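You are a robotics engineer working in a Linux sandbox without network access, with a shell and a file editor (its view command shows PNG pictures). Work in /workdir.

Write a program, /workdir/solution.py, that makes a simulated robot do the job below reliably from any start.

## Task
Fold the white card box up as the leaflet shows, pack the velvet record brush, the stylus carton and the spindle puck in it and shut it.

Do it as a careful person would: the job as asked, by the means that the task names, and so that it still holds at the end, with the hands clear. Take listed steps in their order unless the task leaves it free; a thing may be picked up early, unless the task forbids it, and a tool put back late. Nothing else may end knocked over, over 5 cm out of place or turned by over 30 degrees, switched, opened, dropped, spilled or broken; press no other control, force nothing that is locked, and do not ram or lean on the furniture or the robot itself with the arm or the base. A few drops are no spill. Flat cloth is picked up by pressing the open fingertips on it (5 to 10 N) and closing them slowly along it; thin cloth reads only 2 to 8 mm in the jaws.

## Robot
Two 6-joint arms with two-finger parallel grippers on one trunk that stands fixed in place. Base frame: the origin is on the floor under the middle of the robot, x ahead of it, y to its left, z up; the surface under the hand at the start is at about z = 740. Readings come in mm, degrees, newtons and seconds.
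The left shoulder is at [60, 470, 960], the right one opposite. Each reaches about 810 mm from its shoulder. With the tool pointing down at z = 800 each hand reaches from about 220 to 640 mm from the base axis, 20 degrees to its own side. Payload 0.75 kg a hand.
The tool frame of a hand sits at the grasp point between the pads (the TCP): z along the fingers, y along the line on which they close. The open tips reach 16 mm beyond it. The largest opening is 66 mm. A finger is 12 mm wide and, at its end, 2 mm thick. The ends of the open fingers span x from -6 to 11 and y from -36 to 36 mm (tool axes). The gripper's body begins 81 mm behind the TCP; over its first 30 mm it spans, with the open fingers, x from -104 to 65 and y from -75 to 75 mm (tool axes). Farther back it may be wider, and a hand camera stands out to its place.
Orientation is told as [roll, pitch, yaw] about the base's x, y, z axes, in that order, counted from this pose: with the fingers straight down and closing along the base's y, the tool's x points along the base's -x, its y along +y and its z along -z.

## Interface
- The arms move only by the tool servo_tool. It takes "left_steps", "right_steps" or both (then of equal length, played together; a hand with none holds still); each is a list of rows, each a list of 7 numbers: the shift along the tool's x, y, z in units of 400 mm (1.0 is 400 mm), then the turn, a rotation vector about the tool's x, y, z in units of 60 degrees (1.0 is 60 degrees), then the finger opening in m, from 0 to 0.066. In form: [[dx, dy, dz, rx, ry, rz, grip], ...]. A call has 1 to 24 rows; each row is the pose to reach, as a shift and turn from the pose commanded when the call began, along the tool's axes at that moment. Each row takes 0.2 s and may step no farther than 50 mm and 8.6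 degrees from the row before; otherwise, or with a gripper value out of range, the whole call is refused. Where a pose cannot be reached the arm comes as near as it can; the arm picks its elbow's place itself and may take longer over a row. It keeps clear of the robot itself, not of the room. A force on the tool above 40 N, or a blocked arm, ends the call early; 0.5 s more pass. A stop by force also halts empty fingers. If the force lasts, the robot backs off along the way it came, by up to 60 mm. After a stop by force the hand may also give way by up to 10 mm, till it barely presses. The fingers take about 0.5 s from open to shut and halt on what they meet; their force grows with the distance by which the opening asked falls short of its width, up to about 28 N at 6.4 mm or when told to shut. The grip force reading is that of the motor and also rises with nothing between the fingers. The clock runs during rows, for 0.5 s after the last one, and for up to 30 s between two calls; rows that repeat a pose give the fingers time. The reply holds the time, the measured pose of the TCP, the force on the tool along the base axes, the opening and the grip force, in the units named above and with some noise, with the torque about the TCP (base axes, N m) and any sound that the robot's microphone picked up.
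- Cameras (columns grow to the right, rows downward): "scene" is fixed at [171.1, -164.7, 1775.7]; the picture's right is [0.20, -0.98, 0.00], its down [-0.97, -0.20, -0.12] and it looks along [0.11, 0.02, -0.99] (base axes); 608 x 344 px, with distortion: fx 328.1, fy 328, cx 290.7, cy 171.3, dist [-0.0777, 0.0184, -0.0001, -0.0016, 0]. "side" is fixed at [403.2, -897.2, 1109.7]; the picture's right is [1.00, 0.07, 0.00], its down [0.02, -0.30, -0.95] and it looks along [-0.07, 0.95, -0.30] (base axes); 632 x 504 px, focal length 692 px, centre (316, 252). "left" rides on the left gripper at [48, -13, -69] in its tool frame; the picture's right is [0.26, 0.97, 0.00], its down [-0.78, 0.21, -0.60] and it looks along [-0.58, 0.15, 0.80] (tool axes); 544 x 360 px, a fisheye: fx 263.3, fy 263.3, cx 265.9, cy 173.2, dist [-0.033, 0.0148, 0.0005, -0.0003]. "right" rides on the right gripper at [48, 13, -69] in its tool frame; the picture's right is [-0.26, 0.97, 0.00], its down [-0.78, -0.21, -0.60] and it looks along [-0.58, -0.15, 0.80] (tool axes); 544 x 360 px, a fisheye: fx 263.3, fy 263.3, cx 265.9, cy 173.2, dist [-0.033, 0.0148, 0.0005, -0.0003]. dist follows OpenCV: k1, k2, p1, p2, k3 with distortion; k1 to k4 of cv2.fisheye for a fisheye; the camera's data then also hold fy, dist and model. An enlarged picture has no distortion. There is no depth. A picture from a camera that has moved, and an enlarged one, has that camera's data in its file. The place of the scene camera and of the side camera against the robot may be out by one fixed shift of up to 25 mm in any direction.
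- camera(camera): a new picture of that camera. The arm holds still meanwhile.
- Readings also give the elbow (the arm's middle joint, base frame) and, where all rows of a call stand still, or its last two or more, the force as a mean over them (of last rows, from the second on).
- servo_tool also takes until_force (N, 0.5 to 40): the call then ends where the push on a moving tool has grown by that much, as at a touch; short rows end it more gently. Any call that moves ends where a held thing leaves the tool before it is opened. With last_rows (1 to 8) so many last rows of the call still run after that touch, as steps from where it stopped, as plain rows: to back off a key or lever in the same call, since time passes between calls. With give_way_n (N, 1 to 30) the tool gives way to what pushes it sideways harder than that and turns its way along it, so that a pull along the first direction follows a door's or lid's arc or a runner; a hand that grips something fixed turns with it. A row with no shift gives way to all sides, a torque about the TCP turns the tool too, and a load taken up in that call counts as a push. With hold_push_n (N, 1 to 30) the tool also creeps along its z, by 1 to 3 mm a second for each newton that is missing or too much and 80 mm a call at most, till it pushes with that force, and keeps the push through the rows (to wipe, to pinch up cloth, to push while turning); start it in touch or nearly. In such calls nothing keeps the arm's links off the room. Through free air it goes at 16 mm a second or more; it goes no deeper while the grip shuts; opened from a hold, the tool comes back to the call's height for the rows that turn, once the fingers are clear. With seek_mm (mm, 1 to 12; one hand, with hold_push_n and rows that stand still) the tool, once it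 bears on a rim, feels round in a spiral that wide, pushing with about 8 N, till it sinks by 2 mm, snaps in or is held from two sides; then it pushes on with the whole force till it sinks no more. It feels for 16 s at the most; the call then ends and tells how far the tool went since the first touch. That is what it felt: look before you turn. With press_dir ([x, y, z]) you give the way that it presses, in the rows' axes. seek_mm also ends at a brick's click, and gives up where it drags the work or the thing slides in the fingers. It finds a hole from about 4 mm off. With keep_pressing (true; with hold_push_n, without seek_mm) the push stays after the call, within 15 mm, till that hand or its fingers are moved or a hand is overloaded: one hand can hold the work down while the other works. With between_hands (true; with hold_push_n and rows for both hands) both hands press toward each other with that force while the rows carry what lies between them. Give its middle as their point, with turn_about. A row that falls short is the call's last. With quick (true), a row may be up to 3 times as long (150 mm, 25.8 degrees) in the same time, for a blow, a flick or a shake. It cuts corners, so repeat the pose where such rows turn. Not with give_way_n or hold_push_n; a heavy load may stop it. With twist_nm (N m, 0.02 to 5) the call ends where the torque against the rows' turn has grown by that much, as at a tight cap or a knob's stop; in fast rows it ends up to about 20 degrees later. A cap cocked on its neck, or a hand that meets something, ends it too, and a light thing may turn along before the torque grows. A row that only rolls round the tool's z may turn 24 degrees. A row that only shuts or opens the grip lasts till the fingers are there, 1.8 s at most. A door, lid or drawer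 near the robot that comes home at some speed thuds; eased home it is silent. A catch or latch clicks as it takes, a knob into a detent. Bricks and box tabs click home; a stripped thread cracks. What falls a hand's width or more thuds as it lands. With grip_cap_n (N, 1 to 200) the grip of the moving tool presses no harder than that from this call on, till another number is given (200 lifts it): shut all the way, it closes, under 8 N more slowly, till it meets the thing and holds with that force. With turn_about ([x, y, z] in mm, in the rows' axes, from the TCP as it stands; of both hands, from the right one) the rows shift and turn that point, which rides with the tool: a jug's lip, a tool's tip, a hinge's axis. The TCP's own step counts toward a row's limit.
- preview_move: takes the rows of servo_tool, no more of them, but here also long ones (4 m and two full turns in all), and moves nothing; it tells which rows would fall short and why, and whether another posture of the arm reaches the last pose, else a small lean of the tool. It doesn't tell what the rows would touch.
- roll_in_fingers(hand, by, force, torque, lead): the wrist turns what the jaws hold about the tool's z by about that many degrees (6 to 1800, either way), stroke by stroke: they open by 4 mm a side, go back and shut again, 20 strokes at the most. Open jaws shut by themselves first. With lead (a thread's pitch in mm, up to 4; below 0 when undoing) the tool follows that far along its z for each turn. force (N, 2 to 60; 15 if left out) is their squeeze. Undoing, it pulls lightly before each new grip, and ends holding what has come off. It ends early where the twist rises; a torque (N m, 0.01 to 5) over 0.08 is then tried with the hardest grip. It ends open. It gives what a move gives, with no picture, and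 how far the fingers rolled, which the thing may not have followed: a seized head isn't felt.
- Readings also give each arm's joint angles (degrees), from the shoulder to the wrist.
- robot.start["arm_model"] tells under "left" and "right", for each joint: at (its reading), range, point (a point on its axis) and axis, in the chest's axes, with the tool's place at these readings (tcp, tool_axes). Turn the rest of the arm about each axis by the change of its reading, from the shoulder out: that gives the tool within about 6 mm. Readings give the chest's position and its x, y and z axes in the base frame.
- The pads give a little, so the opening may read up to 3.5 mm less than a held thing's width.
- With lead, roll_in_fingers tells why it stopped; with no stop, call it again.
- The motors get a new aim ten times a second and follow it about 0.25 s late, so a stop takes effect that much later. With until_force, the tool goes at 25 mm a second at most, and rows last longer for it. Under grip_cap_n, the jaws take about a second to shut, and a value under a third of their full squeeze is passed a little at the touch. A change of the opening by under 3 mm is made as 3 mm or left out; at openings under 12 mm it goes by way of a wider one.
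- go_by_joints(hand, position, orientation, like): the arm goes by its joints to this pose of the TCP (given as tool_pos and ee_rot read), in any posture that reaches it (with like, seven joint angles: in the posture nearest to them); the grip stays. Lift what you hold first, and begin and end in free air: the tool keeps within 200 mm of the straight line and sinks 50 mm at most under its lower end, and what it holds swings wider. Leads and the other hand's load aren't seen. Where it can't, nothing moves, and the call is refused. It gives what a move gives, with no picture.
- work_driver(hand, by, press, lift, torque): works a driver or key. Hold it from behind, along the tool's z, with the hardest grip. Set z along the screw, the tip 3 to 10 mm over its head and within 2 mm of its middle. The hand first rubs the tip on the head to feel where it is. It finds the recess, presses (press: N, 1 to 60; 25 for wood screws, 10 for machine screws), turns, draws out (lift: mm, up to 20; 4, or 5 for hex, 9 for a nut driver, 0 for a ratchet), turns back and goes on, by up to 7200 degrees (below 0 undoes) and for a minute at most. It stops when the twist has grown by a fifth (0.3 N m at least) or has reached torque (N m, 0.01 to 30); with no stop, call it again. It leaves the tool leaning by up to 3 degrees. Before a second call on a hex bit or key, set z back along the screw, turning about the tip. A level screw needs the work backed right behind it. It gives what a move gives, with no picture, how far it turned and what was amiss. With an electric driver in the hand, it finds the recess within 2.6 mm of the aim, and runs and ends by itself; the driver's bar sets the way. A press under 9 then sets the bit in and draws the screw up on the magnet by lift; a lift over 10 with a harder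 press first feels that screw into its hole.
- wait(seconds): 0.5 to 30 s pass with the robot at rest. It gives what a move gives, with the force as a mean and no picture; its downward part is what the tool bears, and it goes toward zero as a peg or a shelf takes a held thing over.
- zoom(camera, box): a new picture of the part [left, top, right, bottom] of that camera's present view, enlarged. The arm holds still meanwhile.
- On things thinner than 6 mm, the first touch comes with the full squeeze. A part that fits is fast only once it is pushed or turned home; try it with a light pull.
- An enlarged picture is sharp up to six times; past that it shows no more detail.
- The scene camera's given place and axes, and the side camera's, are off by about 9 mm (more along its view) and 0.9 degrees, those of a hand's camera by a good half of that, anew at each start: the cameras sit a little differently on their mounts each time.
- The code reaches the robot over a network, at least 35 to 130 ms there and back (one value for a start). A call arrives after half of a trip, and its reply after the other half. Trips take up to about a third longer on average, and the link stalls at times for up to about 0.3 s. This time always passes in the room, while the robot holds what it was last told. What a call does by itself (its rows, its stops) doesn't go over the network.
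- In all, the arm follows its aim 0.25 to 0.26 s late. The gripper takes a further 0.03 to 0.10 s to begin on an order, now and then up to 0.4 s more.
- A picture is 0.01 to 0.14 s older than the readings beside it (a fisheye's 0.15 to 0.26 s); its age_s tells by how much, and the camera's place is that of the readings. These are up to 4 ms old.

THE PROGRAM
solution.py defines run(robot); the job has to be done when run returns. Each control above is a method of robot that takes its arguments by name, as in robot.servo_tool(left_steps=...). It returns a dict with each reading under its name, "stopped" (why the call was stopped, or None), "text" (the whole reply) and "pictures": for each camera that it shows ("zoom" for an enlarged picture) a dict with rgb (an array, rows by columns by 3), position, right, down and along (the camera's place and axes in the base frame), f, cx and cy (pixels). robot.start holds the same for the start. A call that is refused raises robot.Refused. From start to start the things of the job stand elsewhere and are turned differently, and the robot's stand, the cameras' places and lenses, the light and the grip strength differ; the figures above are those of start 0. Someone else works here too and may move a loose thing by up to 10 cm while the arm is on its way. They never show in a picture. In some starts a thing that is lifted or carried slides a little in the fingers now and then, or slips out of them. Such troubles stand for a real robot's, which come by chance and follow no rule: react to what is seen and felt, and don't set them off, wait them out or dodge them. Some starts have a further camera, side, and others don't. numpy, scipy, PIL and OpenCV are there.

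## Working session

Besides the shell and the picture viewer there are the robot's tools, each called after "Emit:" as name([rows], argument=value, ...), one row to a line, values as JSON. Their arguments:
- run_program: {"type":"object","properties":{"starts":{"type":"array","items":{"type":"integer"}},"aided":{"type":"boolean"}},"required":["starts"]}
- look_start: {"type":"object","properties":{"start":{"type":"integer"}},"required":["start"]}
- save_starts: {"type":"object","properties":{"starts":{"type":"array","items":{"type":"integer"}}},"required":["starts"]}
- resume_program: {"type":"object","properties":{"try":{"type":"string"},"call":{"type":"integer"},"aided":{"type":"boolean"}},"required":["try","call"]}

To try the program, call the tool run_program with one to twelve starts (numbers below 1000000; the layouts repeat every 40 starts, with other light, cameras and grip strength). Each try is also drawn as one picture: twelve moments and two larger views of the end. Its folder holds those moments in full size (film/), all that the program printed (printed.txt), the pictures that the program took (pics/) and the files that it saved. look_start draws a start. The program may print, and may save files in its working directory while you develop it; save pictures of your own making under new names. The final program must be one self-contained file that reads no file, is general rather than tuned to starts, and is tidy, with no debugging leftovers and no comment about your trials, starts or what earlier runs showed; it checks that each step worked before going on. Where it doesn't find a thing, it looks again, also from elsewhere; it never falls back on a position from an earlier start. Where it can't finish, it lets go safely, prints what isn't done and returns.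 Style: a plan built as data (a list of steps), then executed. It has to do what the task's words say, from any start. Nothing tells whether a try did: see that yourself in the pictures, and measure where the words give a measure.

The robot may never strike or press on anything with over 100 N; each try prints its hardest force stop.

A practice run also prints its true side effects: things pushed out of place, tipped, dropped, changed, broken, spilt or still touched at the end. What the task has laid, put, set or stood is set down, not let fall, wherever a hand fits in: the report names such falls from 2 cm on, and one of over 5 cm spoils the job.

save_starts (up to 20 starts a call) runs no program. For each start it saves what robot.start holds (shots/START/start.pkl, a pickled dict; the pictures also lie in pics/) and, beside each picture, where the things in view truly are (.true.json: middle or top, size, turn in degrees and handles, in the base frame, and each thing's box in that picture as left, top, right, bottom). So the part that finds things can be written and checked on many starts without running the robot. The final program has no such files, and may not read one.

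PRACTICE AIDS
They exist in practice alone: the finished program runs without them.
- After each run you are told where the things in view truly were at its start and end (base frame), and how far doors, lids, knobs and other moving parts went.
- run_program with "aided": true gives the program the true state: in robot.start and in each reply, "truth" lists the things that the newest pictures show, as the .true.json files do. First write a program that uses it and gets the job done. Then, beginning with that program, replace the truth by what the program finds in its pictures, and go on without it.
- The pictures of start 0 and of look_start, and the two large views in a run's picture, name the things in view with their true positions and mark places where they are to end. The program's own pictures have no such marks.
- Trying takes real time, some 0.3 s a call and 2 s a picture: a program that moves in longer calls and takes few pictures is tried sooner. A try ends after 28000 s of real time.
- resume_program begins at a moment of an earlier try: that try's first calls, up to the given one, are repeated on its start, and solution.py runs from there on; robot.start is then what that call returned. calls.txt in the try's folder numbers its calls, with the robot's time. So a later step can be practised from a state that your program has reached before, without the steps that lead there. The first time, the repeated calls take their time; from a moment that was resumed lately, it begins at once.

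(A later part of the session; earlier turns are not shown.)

```bash
cd /workdir && cat src/f_job.py
```

```text
# ---------------------------------------------------------------- looking and moving about

HOME = {"left": Aim(np.array([330.0, 430, 990]), DOWN, WIDE), "right": Aim(np.array([330.0, -430, 990]), DOWN, WIDE)}
CAMERA = {"left": Frame(np.array([48.0, -13, -69]), unit([-0.52, 0.13, 0.85])),
          "right": Frame(np.array([48.0, 13, -69]), unit([-0.52, -0.13, 0.85]))}
NEAR_BY, FAR_OFF, ANYWHERE = [(18, 6, 3)], [(120, 24, 8), (12, 5, 3)], [(260, 180, 12), (16, 6, 4)]


def other(hand):
    return HANDS[hand == "left"]


def fingertip(point, axes, span=0.0):
    """The fingers with their lowest corner at a point."""
    return Aim(point, axes, span, corner=float(np.clip(-axes[2, 0] * 30, -1, 1)))


def leaning(hand, point, lean):
    """A turn that leans a tool at this point back toward its shoulder."""
    return turn(np.cross(unit((point - SHOULDER[hand]) * [1, 1, 0]), Z) * lean)


def gaze(hand, target, axes, distance):
    """The aim from which the hand's camera has the target between its open fingers."""
    return Aim(target - axes @ (CAMERA[hand].origin + CAMERA[hand].axes * distance - TIP), axes, WIDE)


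def lookout(hand, box):
    """Where a hand that has nothing else to do watches the box from."""
    frame = on_table(*np.clip(box.place, (330, -30, 0), (410, 110, 0)))
    if hand == "right":
        return Aim(frame(0, -270, 150), Rz(90) @ DOWN, WIDE)
    return Aim(frame(0, 310, 245), Rz(-90) @ DOWN, WIDE)


def apart(place, another):
    """By how much two places differ, at about a hand's breadth from their middle."""
    return np.linalg.norm((np.asarray(place) - another) * [1, 1, 1.5])


class Job:
    """The robot with all that it has found out."""

    def __init__(self, robot):
        self.robot = robot
        self.arms = Arms(robot)
        self.tracker = Tracker()
        self.items = make_items()
        self.room = None
        self.calibrated = set()

    @property
    def box(self):
        return self.tracker.box

    def trust(self, tracker):
        self.tracker = tracker
        for hand in HANDS:
            self.arms[hand].offsets = tracker.offsets(hand)

    def shoot(self, camera):
        picture = self.robot.camera(camera=camera)["pictures"][camera]
        view = View(camera, picture, self.arms[camera].q if camera in HANDS else None)
        self.tracker.aim_view(view)
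        return view

    def match(self, views, ranges, searches, windows=(7, 4, 3, 3)):
        """Fit the box to the views, after ever wider searches for its place. Returns whether it fits.

        Each of the ranges names creases that have moved, with the least and the most that their angles may be.
        """
        unknown = [carried_by(*(name for group in ranges[i:] for name in group)) for i in range(len(ranges) + 1)]
        for search in searches:
            trial = deepcopy(self.tracker)
            for name in CREASES:
                trial.loosen(name, 1.5 * (abs(self.box.angle[name]) > 4))
            for reach, swing, step in search:
                trial.hunt(views, reach, swing, step, [name for name in PANELS if name not in unknown[0]])
            for group, later in zip(ranges, unknown[1:]):
                trial.scan(views, group, later)
            fits = trial.fit(views, windows)[1]
            if fits.sum() >= 45 and fits.mean() > 0.66:
                self.trust(trial)
                return True
        return False

    def look(self, *hands, ranges=()):
        """Find the box, and the angles of some creases within their ranges, with the hands' cameras."""
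        views = [self.shoot(hand) for hand in hands]
        if not self.match(views, ranges, [NEAR_BY, FAR_OFF]):
            raise Trouble("the box is not seen where it should be")
        return views

    def watch(self, *hands):
        for hand in hands:
            self.travel(hand, lookout(hand, self.box))

    def look_again(self, ranges=()):
        """Find the box from the lookouts, if need be after a search of the whole table."""
        self.watch(*HANDS)
        with suppress(Trouble):
            return self.look(*HANDS, ranges=ranges)
        self.go_home()
        self.match([self.shoot("scene")], ranges, [FAR_OFF, ANYWHERE])
        self.watch(*HANDS)
        return self.look(*HANDS, ranges=ranges)

    def obstacles(self, but=None):
        """Points on the box and on the things that lie about."""
        tops = [item.outline() + Z * (item.level + item.size[2])
                for item in self.items if item is not but and item.place is not None]
        return np.vstack([self.box.rims(), *tops])

    def leeway(self, hand, hull, wrist):
        """How far a hand stays within its reach, off the robot and off the leaflet; also for many poses at once."""
        reach = REACH - np.linalg.norm(wrist - SHOULDER[hand], axis=-1)
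        plate = np.maximum(hull[..., 0] - PLATE_FRONT, hull[..., 2] - PLATE_TOP) - 25
        pillar = np.linalg.norm((hull - SHOULDER[hand])[..., :2], axis=-1) - 150
        return np.minimum(reach, np.min([plate, pillar, self.room.leaflet_gap(hull) - 8], axis=0).min(-1))

    def possible(self, hand, aim, spare=0.0):
        if self.leeway(hand, aim.hull, aim.wrist) < spare or aim.hull[2:, 2].min() < TABLE + 20:
            return False
        q = self.arms[hand].solve(aim)
        return q is not None and q[4] > 12

    def travel(self, hand, aim):
        """Go up, across and down to an aim in free air, no higher than what stands in the way asks for."""
        arm = self.arms[hand]
        start = arm.aim.seen_as(aim)
        if np.linalg.norm(start.point - aim.point) + np.linalg.norm(turn_of(start.axes.T @ aim.axes)) < 1:
            return
        obstacles = self.obstacles() if self.room else np.zeros((0, 3))

        def clear(q):
            tool = forward(hand, q + arm.offsets)
            pose = Aim(tool(TIP), tool.axes, aim.span)
            return (pose.hull[:, 2].min() > TABLE + 30 and pose.gap(obstacles) > 10
                    and (not self.room or self.leeway(hand, pose.hull, pose.wrist) > -8))

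        for height in TABLE + np.array([40, 80, 120, 160, 210, 260]):
            up, over = arm.lifted(arm.aim, height), arm.lifted(aim, height)
            across = arm.sweep(up, over)
            if all(clear(q) for q, _ in across):
                down = arm.line([aim], 25, 6, over) if np.linalg.norm(over.point - aim.point) > 1 else []
                return self.arms.fly(hand, arm.line([up], 25, 6) + across + down)
        raise Trouble(f"the {hand} hand finds no way to {aim.point.round()}")

    def go_home(self):
        for hand in HANDS:
            self.travel(hand, HOME[hand])

    def hover(self, hand, aim, height=95.0):
        """Go high over an aim, and open the fingers so that the camera sees past them."""
        self.travel(hand, self.arms[hand].lifted(Aim(aim.tool(TIP), aim.axes, WIDE), TABLE + height))

    def approach(self, hand, aim, *watchers, height=95.0):
        """Go over an aim, and make sure that the box has stayed where it was."""
        before, start = self.box.place, self.arms[hand].tool.origin
        self.hover(hand, aim, height)
        if np.linalg.norm(self.arms[hand].tool.origin - start) > 45:
            self.look(hand, *watchers)
        if apart(before, self.box.place) > 15:
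            raise Trouble("the box has been moved")

    def press(self, hand, aim, force, flat=True):
        """Come straight down on the aim and press there; flat: on card that lies on the table."""
        arms, arm = self.arms, self.arms[hand]
        self.travel(hand, aim.moved(6 * Z))
        arms.settle(hand)
        arms.move(hand, aim, aim.moved(0, push=-force * Z), step=3)
        if abs(arm.now(aim).point[2] - aim.point[2]) > 5:
            raise Trouble(f"the {hand} hand has not come down on what it should press")
        if flat:
            self.tracker.touch(hand, arm.q, aim.offset, aim.point[2])
            self.trust(self.tracker)
        arm.adopt()

    def let_go(self, *hands, shifts=(25 * Z,)):
        """Ease the push of the hands and take them away."""
        eased = {hand: self.arms[hand].aim.moved(0, push=np.zeros(3)) for hand in hands}
        self.arms.move_both({hand: [aim, *map(aim.moved, shifts)] for hand, aim in eased.items()}, 15)
        for hand in hands:
            self.arms[hand].bias[:] = 0

    def recover(self):
        """Whatever the hands were at: let go, and draw them back along their fingers and up."""
        for hand in HANDS:
            arm = self.arms[hand]
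            arm.bias[:] = 0
            if arm.tool(TIP)[2] < TABLE + 140:
                now = arm.now()
                eased = replace(now, span=min(now.span + 10, WIDE) if now.span > 3 else 0)
                back = arm.lifted(eased.moved(-30 * now.axes[:, 2]), 0)
                with suppress(Trouble):
                    self.arms.move(hand, eased, eased, back, arm.lifted(back, TABLE + 100), step=12, grip_cap_n=200)
        for hand in HANDS:
            if self.arms[hand].adrift:
                self.arms.anchor(hand)


# ---------------------------------------------------------------- steps, and the first of them

class Step:
    """A step of the plan. It is tried until done() holds, with the box where the hands can take up its poses()."""

    title = ""
    station = None      # where the box lies best for it
    ranges = ()         # the creases that it moves, with the angles at which a try that breaks off may leave them

    def poses(self, box):
        """The poses, as (hand, aim), that the step takes up round a box."""
        return []

    def done(self, job):
        raise NotImplementedError

    def do(self, job):
        raise NotImplementedError


class Survey(Step):
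    title = "find the blank, the table's edges and the leaflet"

    def done(self, job):
        return job.room is not None

    def do(self, job):
        job.go_home()
        view = job.shoot("scene")
        job.tracker.expect("place", (380, 110, 0), (300, 300, 90))
        if not job.match([view], (), [ANYWHERE], (12, 7, 4, 3, 3)):
            raise Trouble("the blank is not seen")
        job.tracker.expect("scene", 0, [16] * 3 + [0.8] * 3)
        job.tracker.loosen("place", (22, 22, 1.5))
        job.tracker.aim_view(view)
        job.room = Room(view, job.box)


@dataclass
class Calibrate(Step):
    """Learn the errors of an arm's joints and of its camera from varied views of the flat blank."""
    hand: str

    @property
    def title(self):
        return f"calibrate the {self.hand} hand"

    def done(self, job):
        return self.hand in job.calibrated

    def options(self, job):
        hand, side, leans = self.hand, 1 if self.hand == "left" else -1, (-30, 0, 30)
        for y, yaw, rx, ry, far in product((30, 30 + 140 * side), range(-135, 136, 45), leans, leans, (250, 330, 430)):
            aim = gaze(hand, job.box.frame(0, y, 0), turn([rx, ry, 0]) @ Rz(yaw) @ DOWN, far)
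            steep = (aim.axes @ CAMERA[hand].axes)[2] < -0.6
            free = (aim.hull.min(0) > [PLATE_FRONT + 40, -np.inf, TABLE + 85]).all() and aim.point[1] * side > -150
            if steep and free and job.possible(hand, aim, 20):
                yield job.arms[hand].solve(aim) * [2, 2, 2, 1, 1, 0.4], far, aim

    def do(self, job):
        hand, options, tried, good = self.hand, list(self.options(job)), [], 0

        def worth(option):
            posture, far, aim = option
            if not tried:
                return -abs(far - 330) - 400 * (1 + aim.axes[2, 2]) - 0.3 * np.linalg.norm(aim.point - HOME[hand].point)
            return min(np.linalg.norm(posture - old) for old in tried) - 0.2 * far

        job.go_home()
        while good < 6 and len(tried) < min(10, len(options)):
            posture, _, aim = max(options, key=worth)
            tried.append(posture)
            job.travel(hand, aim)
            windows = (36, 24, 15, 9, 5, 3, 3) if good < 3 else (12, 7, 4, 3, 3)
            good += job.match([job.shoot(hand)], (), [[], [(120, 18, 8)]], windows)
        job.go_home()
        if good < 4:
            raise Trouble(f"the {hand} hand's camera does not make out the blank")
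        job.calibrated.add(hand)
```

```bash
cd /workdir && cat src/e_room.py src/g_items.py src/h_station.py
```

```text
# ---------------------------------------------------------------- the table and the things on it

class Chart:
    """A view redrawn from above for one level: rows run along x, columns along y."""

    def __init__(self, view, low, high, level, cell):
        self.low, self.cell = np.array(low, float), cell
        x, y = np.mgrid[low[0]:high[0]:cell, low[1]:high[1]:cell]
        self.points = np.dstack([x, y, np.full_like(x, TABLE + level, float)])
        pixels = view.pixels(self.points)
        self.rgb = sample(view.rgb, pixels, 0.0)
        self.pale = sample(view.pale, pixels, 0.0)
        self.seen = np.isfinite(sample(view.pale, pixels))

    def disc(self, size):
        return disc(int(size / self.cell) | 1)

    def value(self, image, points, outside):
        return sample(image, ((points[..., :2] - self.low) / self.cell)[..., ::-1], outside)


def gold_lettering(chart):
    red, green, blue = cv2.split(chart.rgb)
    ground = cv2.morphologyEx(chart.rgb, cv2.MORPH_OPEN, chart.disc(15))
    return (green > ground[..., 1] + 28) & (ground[..., 0] > 1.2 * ground[..., 2]) & (green > 1.08 * blue)


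def green_card(chart):
    red, green, blue = cv2.split(chart.rgb)
    return (green > 1.1 * red + 4) & (green > 1.1 * blue + 4)


def red_plastic(chart):
    red, green, blue = cv2.split(chart.rgb)
    return (red - 2 * green + blue > 0.28 * red + 10) & (red > 1.25 * blue)


@dataclass(eq=False)
class Item:
    """A thing to be packed. It is known by a coloured mark of some length and width at some height."""
    name: str
    size: tuple
    mark: callable
    mark_size: tuple
    squeeze: float
    berth: tuple                    # its place (x, y, yaw) in the box
    place: np.ndarray = None        # its place on the table
    level: float = 0.0              # of what it stands on

    @property
    def round(self):
        return self.size[0] == self.size[1]

    def outline(self, place=None, room=(0, 0)):
        """Points round its foot, with some room added along and across it."""
        half = np.array(self.size[:2]) / 2 + room
        ring = unit(np.c_[cosd(np.arange(0, 360, 15)), sind(np.arange(0, 360, 15))])
        ring = ring if self.round and max(room) <= 0 else ring / abs(ring).max(1, keepdims=True)
        return on_table(*(self.place if place is None else place))(np.c_[ring * half, np.zeros(len(ring))])

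    def find(self, view, room, middle, reach, lift=0.0):
        """Its place (x, y, yaw) as the view shows it on the table within a reach of some middle, or None."""
        length, width, height = self.mark_size
        chart = Chart(view, np.subtract(middle[:2], reach), np.add(middle[:2], reach), height + lift, 1.0)
        chart.rgb = blurred(chart.rgb, 0.8)
        mask = self.mark(chart) & (room.edge_gap(chart.points) > -15) & (room.leaflet_gap(chart.points) > 0)
        mask = cv2.morphologyEx(mask.astype(np.uint8), cv2.MORPH_CLOSE, chart.disc(7))
        best, least = None, 1.0
        for contour in cv2.findContours(mask, cv2.RETR_EXTERNAL, cv2.CHAIN_APPROX_NONE)[0]:
            spot, sides, angle = cv2.minAreaRect(contour[..., ::-1])
            misfit = np.hypot((max(sides) - length) / 17, (min(sides) - width) / 15)
            filled = cv2.contourArea(cv2.convexHull(contour)) / (sides[0] * sides[1] + 1)
            place = np.r_[chart.low + spot, 0 if self.round else wrap(angle + 90 * (sides[1] > sides[0]), 180)]
            if misfit < least and filled > 0.6 and view.past_fingers(self.outline(place, (-4, -4)) + Z * (height + lift)):
                best, least = place, misfit
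        return best


def make_items():
    return [Item("velvet record brush", (90, 30, 20), gold_lettering, (62, 8, 20), 10, (0, 22, 0)),
            Item("stylus carton", (52, 38, 18), green_card, (54, 40, 9), 6, (-30, -32, 90)),
            Item("spindle puck", (38, 38, 17), red_plastic, (40, 39, 9), 10, (30, -32, 90))]


class Room:
    """The table's near and right edges and the leaflet that stands on it, as a view from above shows them."""

    LEAFLET_LEAN = 0.5              # how far the leaflet falls back for each mm of height

    def __init__(self, view, box):
        chart = self.chart = Chart(view, (150, -600), (900, 650), 0, 3.0)
        x, y = chart.points[:, 0, 0], chart.points[0, :, 1]
        rays = unit(chart.points - view.frame.origin).reshape(-1, 3)
        blank = np.isfinite(box.strike(view.frame.origin, rays)[0]).reshape(chart.seen.shape)
        free = cv2.erode((chart.seen & ~blank).astype(np.uint8), chart.disc(22)) > 0
        tone = blurred(np.log(chart.rgb + 10), 1.0)

        def edge(axis, along, start, band):
            """The first long straight line across the table from a start on down an axis."""
            change = np.ma.array(abs(np.gradient(tone, axis=axis)).max(2), mask=~(free & band))
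            lines = np.ma.median(change, axis=1 - axis).filled(0) > 0.022
            return along[lines & (along < start)].max(initial=along[0])

        self.right = edge(1, y, min(box.place[1] - 250, -150), (abs(x - 470) < 130)[:, None])
        self.near = edge(0, x, 400, ((y > self.right + 20) & (y < 400))[None, :])
        table = np.median(chart.pale[(abs(x - 470) < 130)[:, None] & (y > self.right) & (y < 0) & free])
        paper = (chart.pale > (table + 0.75) / 2) & free & (x > 440)[:, None] & (y > self.right + 30)
        paper = cv2.morphologyEx(paper.astype(np.uint8), cv2.MORPH_CLOSE, chart.disc(15))
        paper = cv2.morphologyEx(paper, cv2.MORPH_OPEN, chart.disc(45))
        for contour in cv2.findContours(paper, cv2.RETR_EXTERNAL, cv2.CHAIN_APPROX_SIMPLE)[0]:
            ahead = contour[:, 0, 1] < contour[:, 0, 1].min() + 170 / chart.cell
            cv2.fillConvexPoly(paper, cv2.convexHull(contour[ahead]), 1)
        paper = np.maximum.accumulate(paper, axis=0)
        outside, inside = (cv2.distanceTransform(mask, cv2.DIST_L2, 5) for mask in (1 - paper, paper))
        self.gap = np.minimum(outside - inside, 300) * chart.cell

    def leaflet_gap(self, points):
        """How far points lie from the leaflet."""
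        return self.chart.value(self.gap, points - (points[..., 2:] - TABLE) * self.LEAFLET_LEAN * X, 300.0)

    def edge_gap(self, points):
        """How far points lie inside the table's edges."""
        return np.minimum(points[..., 0] - self.near, points[..., 1] - self.right)



# ---------------------------------------------------------------- carrying the things

def take_stock(job):
    """Chart the table and find what things the scene camera shows."""
    job.go_home()
    view = job.shoot("scene")
    if job.match([view], (), [[], FAR_OFF], (12, 7, 4, 3, 3)) and max(job.box.angle.values()) < 4:
        job.room = Room(view, job.box)
    for item in job.items:
        notice(job, item, view, (440, -170), 340)


def notice(job, item, view, middle, reach):
    """Take the place of an item from a view, if that shows it."""
    place = item.find(view, job.room, middle, reach)
    if place is None:
        return False
    item.level = CARD * (abs(job.box.frame.local(on_table(*place).origin)[:2]) < 80).all()
    if item.level:
        finer = item.find(view, job.room, place, 60, item.level)
        place = place if finer is None else finer
    if item.place is not None:
        place[2] = item.place[2] + wrap(place[2] - item.place[2], 180)
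    item.place = place
    return True


def spot(job, item):
    """Find an item anywhere: with the scene camera, or else with the right hand's from several places."""
    item.place = None
    take_stock(job)
    for x, y in [(420, -200), (330, -300), (520, -260), (330, -80), (520, -40), job.box.place[:2]]:
        views = (gaze("right", np.array([x, y, TABLE]), Rz(yaw) @ DOWN, 330) for yaw in (45, 0, 90, -45, 135))
        aim = next((aim for aim in views if job.possible("right", aim, 10)), None)
        if item.place is None and aim:
            job.travel("right", aim)
            notice(job, item, job.shoot("right"), (x, y), 200)
    if item.place is None:
        raise Trouble(f"the {item.name} is not seen")


@dataclass
class Grip:
    """How the right hand holds an item: turned against its length, rolled across the fingers, pitched along them."""
    item: Item
    turned: float
    roll: float
    pitch: float

    @property
    def width(self):
        return self.item.size[self.turned % 180 == 0] / cosd(self.roll)

    def aim(self, place, level, play=0.0, **rest):
        span = min(self.width + play, WIDE)
        point = np.array([*place[:2], TABLE + level + (3.5 if self.roll else 5) + span * abs(sind(self.roll)) / 2])
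        return replace(fingertip(point, Rz(place[2] + self.turned) @ Rx(self.roll) @ Ry(self.pitch) @ DOWN, span), **rest)

    def fits(self, job, place, level, play, obstacles):
        aim = self.aim(place, level, play)
        return job.possible("right", aim) and aim.gap(obstacles[obstacles[:, 2] > aim.point[2] - 1]) > 3

    def way(self, target, level, obstacles):
        """Aims that carry the item to above a target, no higher than what stands in the way asks for."""
        item = self.item
        places = np.linspace(item.place, target, int(apart(item.place, target) / 15) + 2)
        near = np.linalg.norm(places[:, None, :2] - obstacles[:, :2], axis=2) < np.hypot(*item.size[:2]) / 2 + 22
        heights = np.where(near, obstacles[:, 2] - TABLE, max(item.level, level)).max(1) + 10
        heights = np.maximum.accumulate([max(heights[i:] - 22 * np.arange(len(heights) - i)) for i in range(len(heights))])
        return [self.aim(place, height, grip=0) for place, height in zip(places, heights)]


def choose_grip(job, item, targets, level, upright):
    """The most upright grip that takes the item from its place to one of the targets, with that target."""
    obstacles, symmetry = job.obstacles(item), 45 if item.round else 180
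    turns = range(0, 360, 45 if item.round else 180 if upright or item.size[0] > 54 else 90)
    rolls = (0,) if upright or item.round else (0, 8, -8, 15, -15)
    grips = [Grip(item, *way) for way in product(turns, rolls, range(-40, 41, 8))]
    for grip in sorted(grips, key=lambda g: 3 * abs(g.roll) + abs(g.pitch) + g.width / 2):
        if not grip.fits(job, item.place, item.level, 20, obstacles):
            continue
        for x, y, yaw in targets:
            turning = sorted(wrap(yaw - item.place[2] + np.arange(0, 360, symmetry)), key=abs)
            for target in (np.array([x, y, item.place[2] + by]) for by in turning if abs(by) < 140):
                if grip.fits(job, target, level, 10, obstacles):
                    way = grip.way(target, level, obstacles)
                    if all(job.possible("right", aim, -4) for aim in way):
                        if abs(np.diff([job.arms["right"].solve(aim) for aim in way], axis=0)).max() < 30:
                            return grip, target
    raise Trouble(f"no grip takes the {item.name} to where it should go")


def pick_up(job, item, targets, level, upright):
    """Close the right hand on an item that is to go to one of the targets. Returns the grip and the target."""
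    arms, arm = job.arms, job.arms["right"]
    if item.place is None:
        spot(job, item)
    for _ in range(4):
        grip, target = choose_grip(job, item, targets, level, upright)
        before = item.place
        job.hover("right", grip.aim(item.place, item.level), 80)
        view = job.shoot("right")
        if not (notice(job, item, view, before, 70) or notice(job, item, view, before, 170)):
            spot(job, item)
        elif apart(before, item.place) < 12:
            break
    else:
        raise Trouble(f"the {item.name} does not stay where it was seen")
    aim = grip.aim(item.place, item.level, 20)
    job.travel("right", aim.moved(22 * Z))
    arms.settle("right", 1.5)
    arms.move("right", aim, step=7)
    if arm.now(aim).point[2] > aim.point[2] + 5:
        raise Trouble(f"a finger has come down on the {item.name}")
    arms.move("right", grip.aim(item.place, item.level, grip=0), rest=8, grip_cap_n=item.squeeze)
    if not -6 < arm.opening - grip.width < 4:
        raise Trouble(f"the fingers have missed the {item.name}")
    return grip, target


def set_down(job, grip, target, level):
    """Lower the held item on to its target, let it go and see where it has come to lie."""
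    item, arms = grip.item, job.arms
    arms.move("right", grip.aim(target, level + 8, grip=0), step=15)
    arms.move("right", grip.aim(target, level - 1, grip=0), step=4)
    free = grip.aim(target, level, 10)
    arms.move("right", free, rest=2, grip_cap_n=200)
    item.place, item.level = target, level
    arms.move("right", arms["right"].lifted(free, TABLE + 80), step=15)
    job.hover("right", free, 90)
    if not notice(job, item, job.shoot("right"), target, 110):
        spot(job, item)


def move_item(job, item, targets, level=0.0):
    """Carry an item to the first of the targets that will do; those at a level above the table are in the box."""
    box = job.box
    grip, target = pick_up(job, item, targets, level, upright=level > 0)
    way = grip.way(target, level, job.obstacles(item))
    job.arms.move("right", *way, step=16)
    if level and not (job.match([job.shoot("left")], (), [NEAR_BY, FAR_OFF]) and apart(box.place, job.box.place) < 7):
        job.arms.move("right", *way[::-1], step=16)
        set_down(job, grip, item.place, item.level)
        raise Trouble("the box has been moved")
    set_down(job, grip, target, level)


# ---------------------------------------------------------------- sliding the box to where the hands reach it

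SIDE_STATION, MAIN_STATION = (408, 70, 3), (400, 2, 2)
STATIONS = np.array(list(product(range(340, 441, 4), range(-34, 111, 4), range(-9, 22, 3))), float)
WORK_AREA = [(140, -139), (88, -197), (45, -275)]       # half widths and front ends, of the blank and the hand before it


def placed(places, points):
    """Where points given round a box at the origin lie for each of many places of the box."""
    c, s, (x, y, z) = cosd(places[:, 2:]), sind(places[:, 2:]), np.atleast_2d(points).T
    return np.dstack([places[:, :1] + c * x - s * y, places[:, 1:2] + s * x + c * y, z + 0 * c])


def work_gap(places, points):
    """How far points keep out of the area that the work needs, for the worst of some places of the box."""
    local = np.array([on_table(*place).local(points) for place in places])
    return np.min([np.maximum(abs(local[..., 0]) - half, front - local[..., 1]) for half, front in WORK_AREA], axis=(0, 1))


def margins(job, steps, places):
    """How much room some steps have to spare with the box at each of the places."""
    box, room = job.box.moved((0, 0, 0)), job.room
    gaps = [room.leaflet_gap(placed(places, box.corners())).min(1) - 8,
            room.edge_gap(placed(places, box.frame(PANELS["floor"].corners))).min(1)]
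    for hand, aim in (pose for step in steps for pose in step.poses(box)):
        gaps.append(job.leeway(hand, placed(places, aim.hull), placed(places, aim.wrist)[:, 0]))
    return np.min(gaps, axis=0)


def best_station(job, step):
    """The place for the box at which the step has most room, if it can be with the next ones too, and that room."""
    spare = margins(job, [step], STATIONS)
    good = np.flatnonzero(spare >= min(spare.max() - 2, 7))
    ahead = margins(job, [later for later in PLAN[PLAN.index(step):] if later.station == step.station], STATIONS[good])
    off = np.linalg.norm((STATIONS[good] - step.station) * [1, 1, 2], axis=1)
    best = good[(np.minimum(spare[good], 12) + np.clip(ahead, -5, 10) - 0.1 * off).argmax()]
    return STATIONS[best], spare[best]


def in_the_way(job, item, places):
    return not item.level and work_gap(places, item.outline()).min() < 12


def park(job, item, places):
    """Set an item down within easy reach, clear of the box at all these places."""
    spots = np.array(list(product(range(270, 600, 15), range(-480, -120, 15), (0, 45, 90, 135))), float)
    spots = spots[np.linalg.norm(spots[:, :2] - SHOULDER["right"][:2], axis=1) < 570]
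    foot, berth = (placed(spots, item.outline((0, 0, 0), room)) for room in ((0, 0), (8, 24)))
    gaps = [work_gap(places, foot).min(1) - 22, job.room.edge_gap(foot).min(1) - 12,
            job.room.leaflet_gap(berth).min(1) - 30]
    for another in job.items:
        if another is not item and another.place is not None:
            edges = another.outline(room=(4, 12))[::2, :2]
            gaps.append(np.linalg.norm(berth[:, ::2, None, :2] - edges, axis=3).min((1, 2)) - 8)
            gaps.append(np.linalg.norm(spots[:, :2] - another.place[:2], axis=1) - 70)
    spare = np.min(gaps, axis=0)
    cost = np.linalg.norm(spots[:, :2] - item.place[:2], axis=1) - 8 * np.minimum(spare, 15)
    move_item(job, item, [spots[i] for i in np.argsort(cost) if spare[i] > 0][:40])


def slide_contacts(job, hand, target):
    """Aims at which the shut fingers can press on flat card and stay on it while the box goes to the target."""
    box, obstacles, found = job.box, job.obstacles(), []
    ends = [Box(place).frame for place in (box.place, target)]
    for name, y, wide in (("lid", 235, 55), ("lid", 175, 55), ("back wall", 108, 55), ("floor", 45, 45), ("floor", 0, 45),
                          ("floor", -45, 45), ("front wall", -108, 60), ("inner wall", -168, 60)):
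        if box.panel(name).axes[2, 2] < cosd(5) or box.panel(name).origin[2] > TABLE + 5:
            continue
        for x in (0, -wide, wide):
            points = [end(x, y, CARD) for end in ends]
            for lean in (0, 10, -10, 20, -20, 30):
                aims = [fingertip(point, leaning(hand, points[0], lean) @ DOWN) for point in points]
                if (all(job.possible(hand, aim, 3) and job.room.edge_gap(aim.point) > 12 for aim in aims)
                        and aims[0].gap(obstacles[obstacles[:, 2] > TABLE + 8]) > 6):
                    found.append((abs(lean) + abs(x) / 10, aims))
                    break
    return found


def slide(job, target):
    """Press on the card with both hands and slide it to the target; with one alone it cannot be turned."""
    arms, start = job.arms, job.box.place
    contacts = {hand: slide_contacts(job, hand, target) for hand in HANDS}
    choices = []
    for (cost, left), (more, right) in product(*contacts.values()):
        spread = left[0].point[1] - right[0].point[1]
        if spread > 100 and min(min(a.gap(b.hull), b.gap(a.hull)) for a, b in zip(left, right)) > 25:
            choices.append((cost + more - 0.15 * min(spread, 300), {"left": left[0], "right": right[0]}))
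    if not choices:
        target = np.r_[start[:2] + unit(target[:2] - start[:2]) * min(np.linalg.norm(target[:2] - start[:2]), 80), start[2]]
        choices = [(cost, {hand: aims[0]}) for hand in HANDS for cost, aims in slide_contacts(job, hand, target)]
    if not choices:
        raise Trouble("no hand can slide the box")
    aims = min(choices, key=lambda choice: choice[0])[1]
    for hand in HANDS:
        if hand in aims:
            job.hover(hand, aims[hand], 110)
        else:
            job.travel(hand, HOME[hand])
    job.look(*aims)
    if apart(start, job.box.place) > 15:
        raise Trouble("the box has been moved")
    for hand, aim in aims.items():
        job.press(hand, aim, 14)
    frames = [on_table(*place) for place in np.linspace(job.box.place, target, int(apart(start, target) / 7) + 2)]
    paths = {}
    for hand in aims:
        held = arms[hand].aim
        points = np.array([frame(frames[0].local(held.point)) for frame in frames])
        paths[hand] = [replace(held, point=point, push=held.push + 6 * unit(way))
                       for point, way in zip(points, np.gradient(points, axis=0))]
    arms.move_both(paths, 20, rest=2)
    short = {hand: (path[-1].point - arms[hand].now(path[-1]).point) * [1, 1, 0] for hand, path in paths.items()}
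    if max(map(np.linalg.norm, short.values())) > 2.5:
        arms.move_both({hand: [path[-1].moved(np.clip(short[hand], -15, 15))] for hand, path in paths.items()}, 4, rest=2)
    job.tracker.expect("place", target, (8, 8, 3))
    job.let_go(*aims)
    for hand in aims:
        job.hover(hand, arms[hand].aim, 130)
    job.look(*aims)


def bring(job, step):
    """Slide the box, if need be, to where the step can be done, and clear away what lies in the way."""
    for _ in range(6):
        here = job.box.place
        target, spare = best_station(job, step)
        stays = margins(job, [step], here[None])[0] >= min(0, spare - 4) and apart(here, step.station) < 90
        places = [here] if stays else np.linspace(here, target, 6)
        blocking = [item for item in job.items if item.place is not None and in_the_way(job, item, places)]
        if blocking:
            job.travel("left", HOME["left"])
            park(job, blocking[0], [*places, MAIN_STATION])
        elif stays:
            return
        else:
            slide(job, target)
    raise Trouble("the box does not get to where the hands reach it")


class MakeRoom(Step):
    """Set aside what lies where the blank is to be folded, or where the hand could not take it upright later."""

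    title = "make room for folding"

    def places(self, job):
        stations = [best_station(job, next(step for step in PLAN if step.station == station))[0]
                    for station in (SIDE_STATION, MAIN_STATION)]
        return [*np.linspace(job.box.place, stations[0], 6), *stations]

    def awkward(self, job):
        places = self.places(job)
        for item in job.items:
            reach = np.linalg.norm(item.place[:2] - SHOULDER["right"][:2])
            if in_the_way(job, item, places) or reach > 585 or item.place[0] < 262:
                yield item

    def done(self, job):
        return all(item.place is not None for item in job.items) and not any(self.awkward(job))

    def do(self, job):
        take_stock(job)
        for item in job.items:
            if item.place is None:
                spot(job, item)
        for item in sorted(self.awkward(job), key=lambda item: item.place[1]):
            park(job, item, self.places(job))
```

```bash
cd /workdir && cat src/i_fold.py
```

```text
# ---------------------------------------------------------------- folding with one hand

SET_SHARE = 0.63                    # how much of a further bend a crease keeps
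PRESS = 20.0


def rim_in_hand(length, angle, inset, roll):
    """Where a panel's rim lies from the inner finger's end: across the jaws and up along them."""
    rim = np.array([length * cosd(angle) + inset, length * sind(angle) - CARD / 2])
    return rim @ [cosd(roll), sind(roll)], rim @ [-sind(roll), cosd(roll)]


def span_at(length, angle, inset, roll):
    """The span at which the outer finger holds a panel at this angle."""
    if angle - roll > 90:
        return (CARD / 2 * (1 + cosd(angle)) + inset * sind(angle)) / sind(angle - roll)
    across, up = rim_in_hand(length, angle, inset, roll)
    return across + CARD / 2 * sind(angle - roll) - 0.07 * max(up, 0)


@dataclass
class Pinch(Step):
    """Fold a panel up stroke by stroke, far beyond the angle at which it is to rest.

    The inner finger holds the card down beside the crease. The outer one sticks to the panel's rim
    and takes it along while the hand rolls over the inner finger's end.
    """
    name: str
    rest: float                     # the least angle at which it is to rest
    bend: float                     # how far a stroke bends it at the most
    squeeze: float = None           # how far a last squeeze bends it, where the strokes are not enough
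    flip: int = 1
    along: float = 0.0
    station: tuple = MAIN_STATION
    hand = "left"
    inset = 40.0

    @property
    def title(self):
        return f"fold the {self.name}"

    @property
    def length(self):
        return PANELS[self.name].length

    @property
    def ranges(self):
        return [{self.name: (0, 104)}] + [{ear: (-44, 8)} for ear in carried_by(self.name)[1:]]

    def angle(self, box):
        return max(box.angle[self.name], 0)

    def aim(self, crease, inset, z, roll, span, **rest):
        axes = crease.axes @ Ry(-roll) @ Rz(-90 * self.flip) @ DOWN
        return Aim(crease(-inset, self.along, z), axes, span, -self.flip, **rest)

    def poses(self, box):
        crease, deepest = box.crease(self.name), min(self.inset + 4, 44)
        return [(self.hand, self.aim(crease, inset, z, roll, WIDE))
                for inset, z, roll in ((4, 1.5, -2.7), (4, 60, 0), (4, 1.5, 30), (deepest, 1.5, 45 * (deepest > 10)))]

    def done(self, job):
        return self.angle(job.box) >= self.rest

    def do(self, job):
        hand, more = self.hand, 0.0
        job.watch(other(hand))
        for _ in range(9):
            job.approach(hand, self.aim(job.box.crease(self.name), min(self.inset, 20), 0, 0, WIDE), other(hand))
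            if self.squeeze and self.angle(job.box) > 68:
                last = self.press_over(job, min(self.squeeze + more, self.squeeze + 6))
            else:
                last = self.stroke(job, self.bend + more) and not self.squeeze
            job.hover(hand, job.arms[hand].aim)
            job.look(*HANDS, ranges=self.ranges)
            if self.done(job):
                return
            more += last * min((self.rest + 2 - self.angle(job.box)) / SET_SHARE, 8)

    def set_on(self, job, deepest, roll):
        """Set the open hand astride the panel and press. Returns the crease as the hand has found it, and the inset."""
        angle, crease = self.angle(job.box), Box(job.box.place).crease(self.name)
        inset = min(WIDE - self.length * cosd(angle) - CARD / 2 * sind(angle) - 4.3, deepest)
        job.press(self.hand, self.aim(crease, inset, CARD / 2, roll, WIDE), PRESS)
        u, along, z = crease.local(job.arms[self.hand].aim.point)
        return crease.child((0, along - self.along, z), np.eye(3)), -u

    def come_off(self, job, crease, inset, roll, span):
        z = 1.2 * sind(roll)
        opening = [self.aim(crease, inset, z, roll, s, push=-PRESS * Z) for s in np.arange(span + 6, WIDE + 6, 6).clip(0, WIDE)]
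        job.arms.move(self.hand, *opening, self.aim(crease, inset, z, roll, WIDE), self.aim(crease, inset, z + 4, roll - 6, WIDE),
                      self.aim(crease, inset - 2, z + 8, 0, WIDE), grip_cap_n=200)
        job.arms[self.hand].bias[:] = 0

    def stroke(self, job, goal):
        """Returns whether the stroke was to reach the goal."""
        arms, hand, length, start = job.arms, self.hand, self.length, self.angle(job.box)
        first, last, cap, short = (-2.7, 30, 10, 8) if start < 8 else (0, 45, 7, 5)
        crease, inset = self.set_on(job, self.inset, first)
        push, up = crease.axes @ [-2, 0, -PRESS], rim_in_hand(length, start, inset, first)[1]
        path = []
        for roll in np.linspace(first, last, int((last - first) / 2.9) + 1):
            angle = roll + np.degrees(np.arcsin(min((up + inset * sind(roll) + CARD / 2 * cosd(roll)) / length, 0.9999)))
            span = span_at(length, angle, inset, roll)
            path.append(self.aim(crease, inset, 1.2 * sind(roll), roll, span, grip=span - short,
                                 push=push - 0.7 * cap * sind(roll) * Z))
            if angle > goal:
                break
        arms.move(hand, path[0], rest=3, grip_cap_n=cap)
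        arms.move(hand, *path[1:], rest=3)
        if start > 30 and 125 < goal > angle:
            spans = np.linspace(span, span_at(length, goal, inset, roll), int(span / 5) + 2)[1:]
            arms.move(hand, *(self.aim(crease, inset, 1.2 * sind(roll), roll, s, grip=s - 4, push=push) for s in spans),
                      rest=13, grip_cap_n=16)
            angle, span = goal, spans[-1]
        self.come_off(job, crease, inset, roll, span)
        return angle >= goal

    def press_over(self, job, goal):
        """Lean the outer finger on the upright panel and squeeze it down."""
        arms, hand = job.arms, self.hand
        crease, inset = self.set_on(job, 44, 0)

        def rolled(span, inward=2):
            return self.aim(crease, inset, 1.2 * sind(45), 45, span, push=crease.axes @ [-inward, 0, -PRESS])

        half_way, span = (span_at(self.length, angle, inset, 45) for angle in (136, goal))
        arms.move(hand, rolled(WIDE), swing=4)
        arms.move(hand, *map(rolled, np.linspace(WIDE, half_way, 8)[1:]), rest=2)
        arms.move(hand, rolled(span, 4), rest=2, grip_cap_n=20)
        arms.wait(10)
        self.come_off(job, crease, inset, 45, span)
        return True


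@dataclass
class Curl(Pinch):
    """Bend the front wall's far end up a little, so that a finger gets under it."""
    hand = "right"
    inset = 3.5
    ranges = [{"wall top": (0, 15), "inner wall": (0, 18)}]

    def angle(self, box):
        return max(box.angle["wall top"] + box.angle["inner wall"], 0)


# ---------------------------------------------------------------- folding with both hands

def hold_down(job, hand, where, force=16.0, flat=True):
    """Keep the box still with a fingertip at the aim that where(box) gives."""
    job.approach(hand, where(job.box), other(hand), height=120)
    job.press(hand, where(job.box), force, flat)


@dataclass
class Ear(Step):
    """Turn an ear in while the other hand holds the card down: first swept round, then squeezed against its side."""
    name: str
    rest: float                     # the least angle at which it is to rest
    bend: float
    station = MAIN_STATION

    def __post_init__(self):
        self.title, self.ranges = f"turn the {self.name} in", [{self.name: (-44, 104)}]
        self.sx, self.sy = np.sign(PANELS[self.name].crease)
        self.hand = "left" if self.sy > 0 else "right"

    def holder(self, box):
        y, heading = (-115, 80) if self.sy > 0 else (45, -80)
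        return fingertip(box.frame(0, y, CARD), box.frame.axes @ Rz(heading) @ Ry(-22) @ DOWN)

    def aim(self, box, angle, finger, radius=38.0, span=WIDE, squeezing=False):
        """The inner (1) or the outer finger (-1) on the ear's outside; squeezing, the outer one backs the side wall."""
        x, y = 87 - radius * sind(angle) + 1.5 * cosd(angle), 78.2 + radius * cosd(angle) + 1.5 * sind(angle)
        axes = box.frame.axes @ Rx(-20 * self.sy) @ Rz(90 * self.sy) @ DOWN
        return Aim(box.frame(self.sx * x, self.sy * y, 11), axes, span - x * squeezing, finger * self.sx * self.sy, 1)

    def poses(self, box):
        aims = [self.aim(box, -53, -1, 50), self.aim(box, 95, -1), self.aim(box, 20, 1, 42), self.aim(box, 125, 1),
                self.aim(box, self.bend, 1, span=88.5, squeezing=True)]
        return [(self.hand, aim) for aim in aims] + [(other(self.hand), self.holder(box))]

    def done(self, job):
        return job.box.angle[self.name] >= self.rest

    def do(self, job):
        hand, bend = self.hand, self.bend
        job.watch(hand)
        hold_down(job, other(hand), self.holder)
        job.approach(hand, self.aim(job.box, 0, -1))
        for _ in range(5):
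            squeezed = job.box.angle[self.name] > 35
            if squeezed:
                self.squeeze(job, bend)
            else:
                self.sweep(job)
            job.hover(hand, job.arms[hand].aim)
            job.look(hand, ranges=self.ranges)
            if self.done(job):
                break
            bend = min(bend + squeezed * (self.rest + 3 - job.box.angle[self.name]) / SET_SHARE, 170)
        job.let_go(other(hand))

    def sweep(self, job):
        box, start = job.box, min(job.box.angle[self.name], 0)
        job.travel(self.hand, self.aim(box, start - 22, -1, 50))
        job.arms.move(self.hand, *(self.aim(box, angle, -1) for angle in np.linspace(start, 95, 7)), step=8)
        job.arms.move(self.hand, *(self.aim(box, angle, -1) for angle in (70, 45, 22)), step=12)

    def squeeze(self, job, bend):
        arms, hand, box, start = job.arms, self.hand, job.box, job.box.angle[self.name]

        def between(angle, side):
            return self.aim(box, angle, 1, span=side, squeezing=True)

        job.travel(hand, self.aim(box, start - 27, 1, 42))
        arms.settle(hand, 1.5)
        arms.move(hand, *(self.aim(box, angle, 1) for angle in np.linspace(start, 125, 5)), step=8)
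        arms.move(hand, *(between(125, side) for side in np.linspace(114, 90, 4)))
        arms.move(hand, *(between(angle, 88.5) for angle in np.linspace(125, bend, 6)[1:]), step=4, rest=10, grip_cap_n=14)
        arms.move(hand, *(between(angle, 90) for angle in (145, 130, 115, 100)),
                  self.aim(box, 85, 1), self.aim(box, 66, 1), step=10, grip_cap_n=200)


class FrontWall(Step):
    """Raise the front wall, roll its far end over the ears and squeeze it home until the tabs click."""

    title = "roll the front wall over the ears"
    station = MAIN_STATION
    ranges = [{"front wall": (0, 96)}, {"wall top": (0, 90), "inner wall": (0, 105)}]
    RISE = [(30, 32, 28), (50, 40, 18), (70, 45, 8), (84, 48, 0)]       # wall, curl of its end, lean of the finger
    ROLL = [(-52, 84, 56, 50), (-46, 74, 56, 65), (-42, 64, 56, 80), (-41, 54, 56, 95),
            (-42, 44, 52, 110), (-46, 33, 42, 125), (-51, 24, 34, 140)]  # inner finger's y and z, span, curl

    @staticmethod
    def holder(box):
        return fingertip(box.frame(0, 40, CARD), box.frame.axes @ Rx(-32) @ DOWN)

    @staticmethod
    def shovel(box, wall, curl, lean):
        """The shut fingers behind the wall's curled end, 10 mm past its rim."""
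        end, face = box.folded({"front wall": wall, "wall top": 0.3 * curl, "inner wall": 0.7 * curl}).panel("inner wall"), 115 - lean
        if wall + curl < face:
            point = end(52, 0, -CARD / 2) + box.frame.axes @ [0, 10 * cosd(face) - 1.3, -10 * sind(face)]
        else:
            point = end(42, 0, -CARD / 2) - 1.3 * box.frame.axes[:, 1]
        return Aim(np.maximum(point, [-np.inf, -np.inf, TABLE + 3]), box.frame.axes @ Rx(lean) @ DOWN, finger=1)

    @staticmethod
    def astride(box, y, z, span, lean=0, finger=1, **rest):
        return Aim(box.frame(0, y, z), box.frame.axes @ Rx(lean) @ DOWN, span, finger, **rest)

    def poses(self, box):
        aims = [self.shovel(box, 0, 10, 40).moved(-25 * Y), self.astride(box, -41, 54, 56), self.astride(box, -62, 14, 21, -6)]
        return [("right", aim) for aim in aims] + [("left", self.holder(box))]

    def done(self, job):
        angle = job.box.angle
        return angle["front wall"] > 83 and angle["wall top"] + angle["inner wall"] > 168

    def do(self, job):
        job.watch("right")
        hold_down(job, "left", self.holder)
        job.look("right")
        self.lift(job)
        self.roll_over(job)
        job.let_go("left")
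        job.watch(*HANDS)
        job.look(*HANDS, ranges=[{"front wall": (40, 96)}, {"wall top": (30, 90), "inner wall": (30, 105)}])

    def lift(self, job):
        arms, box = job.arms, job.box
        curl = box.angle["wall top"] + box.angle["inner wall"]
        under = self.shovel(box, box.angle["front wall"], curl, 40)
        job.travel("right", under.moved(box.frame.axes @ [0, -12, 3]))
        arms.settle("right")
        rise = [(3, curl + 12, 40), (15, curl + 17, 35), *self.RISE]
        arms.move("right", under, *(self.shovel(box, *stage) for stage in rise), step=6)

    def roll_over(self, job):
        arms, box = job.arms, job.box
        y, z = box.frame.local(arms["right"].aim.point)[1:]
        arms.move("right", *(self.astride(box, y, z, span) for span in np.linspace(0, 56, 10)[1:]))
        arms.move("right", *(self.astride(box, y, z, span, push=box.frame.axes @ [0, 3 * cosd(curl) * (curl < 120), -3 * sind(curl)])
                             for y, z, span, curl in self.ROLL), step=4)
        arms.move("right", self.astride(box, -56, 17, 28, -2), self.astride(box, -62, 14, 21, -6), step=4)
        arms.heard = ""
        arms.move("right", self.astride(box, -83.3, 15, 17, -6, -1, grip=0), rest=3, grip_cap_n=200)
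        for lean in (6, -6) * 3:
            if arms.heard.count("click") < 2:
                arms.move("right", self.astride(box, -83.3, 15, arms["right"].opening, lean, -1, grip=0), swing=3, rest=2)
        arms.move("right", self.astride(box, -90, 15, 30, 0, -1), rest=3)
        arms.move("right", arms["right"].aim.moved(80 * Z))
```

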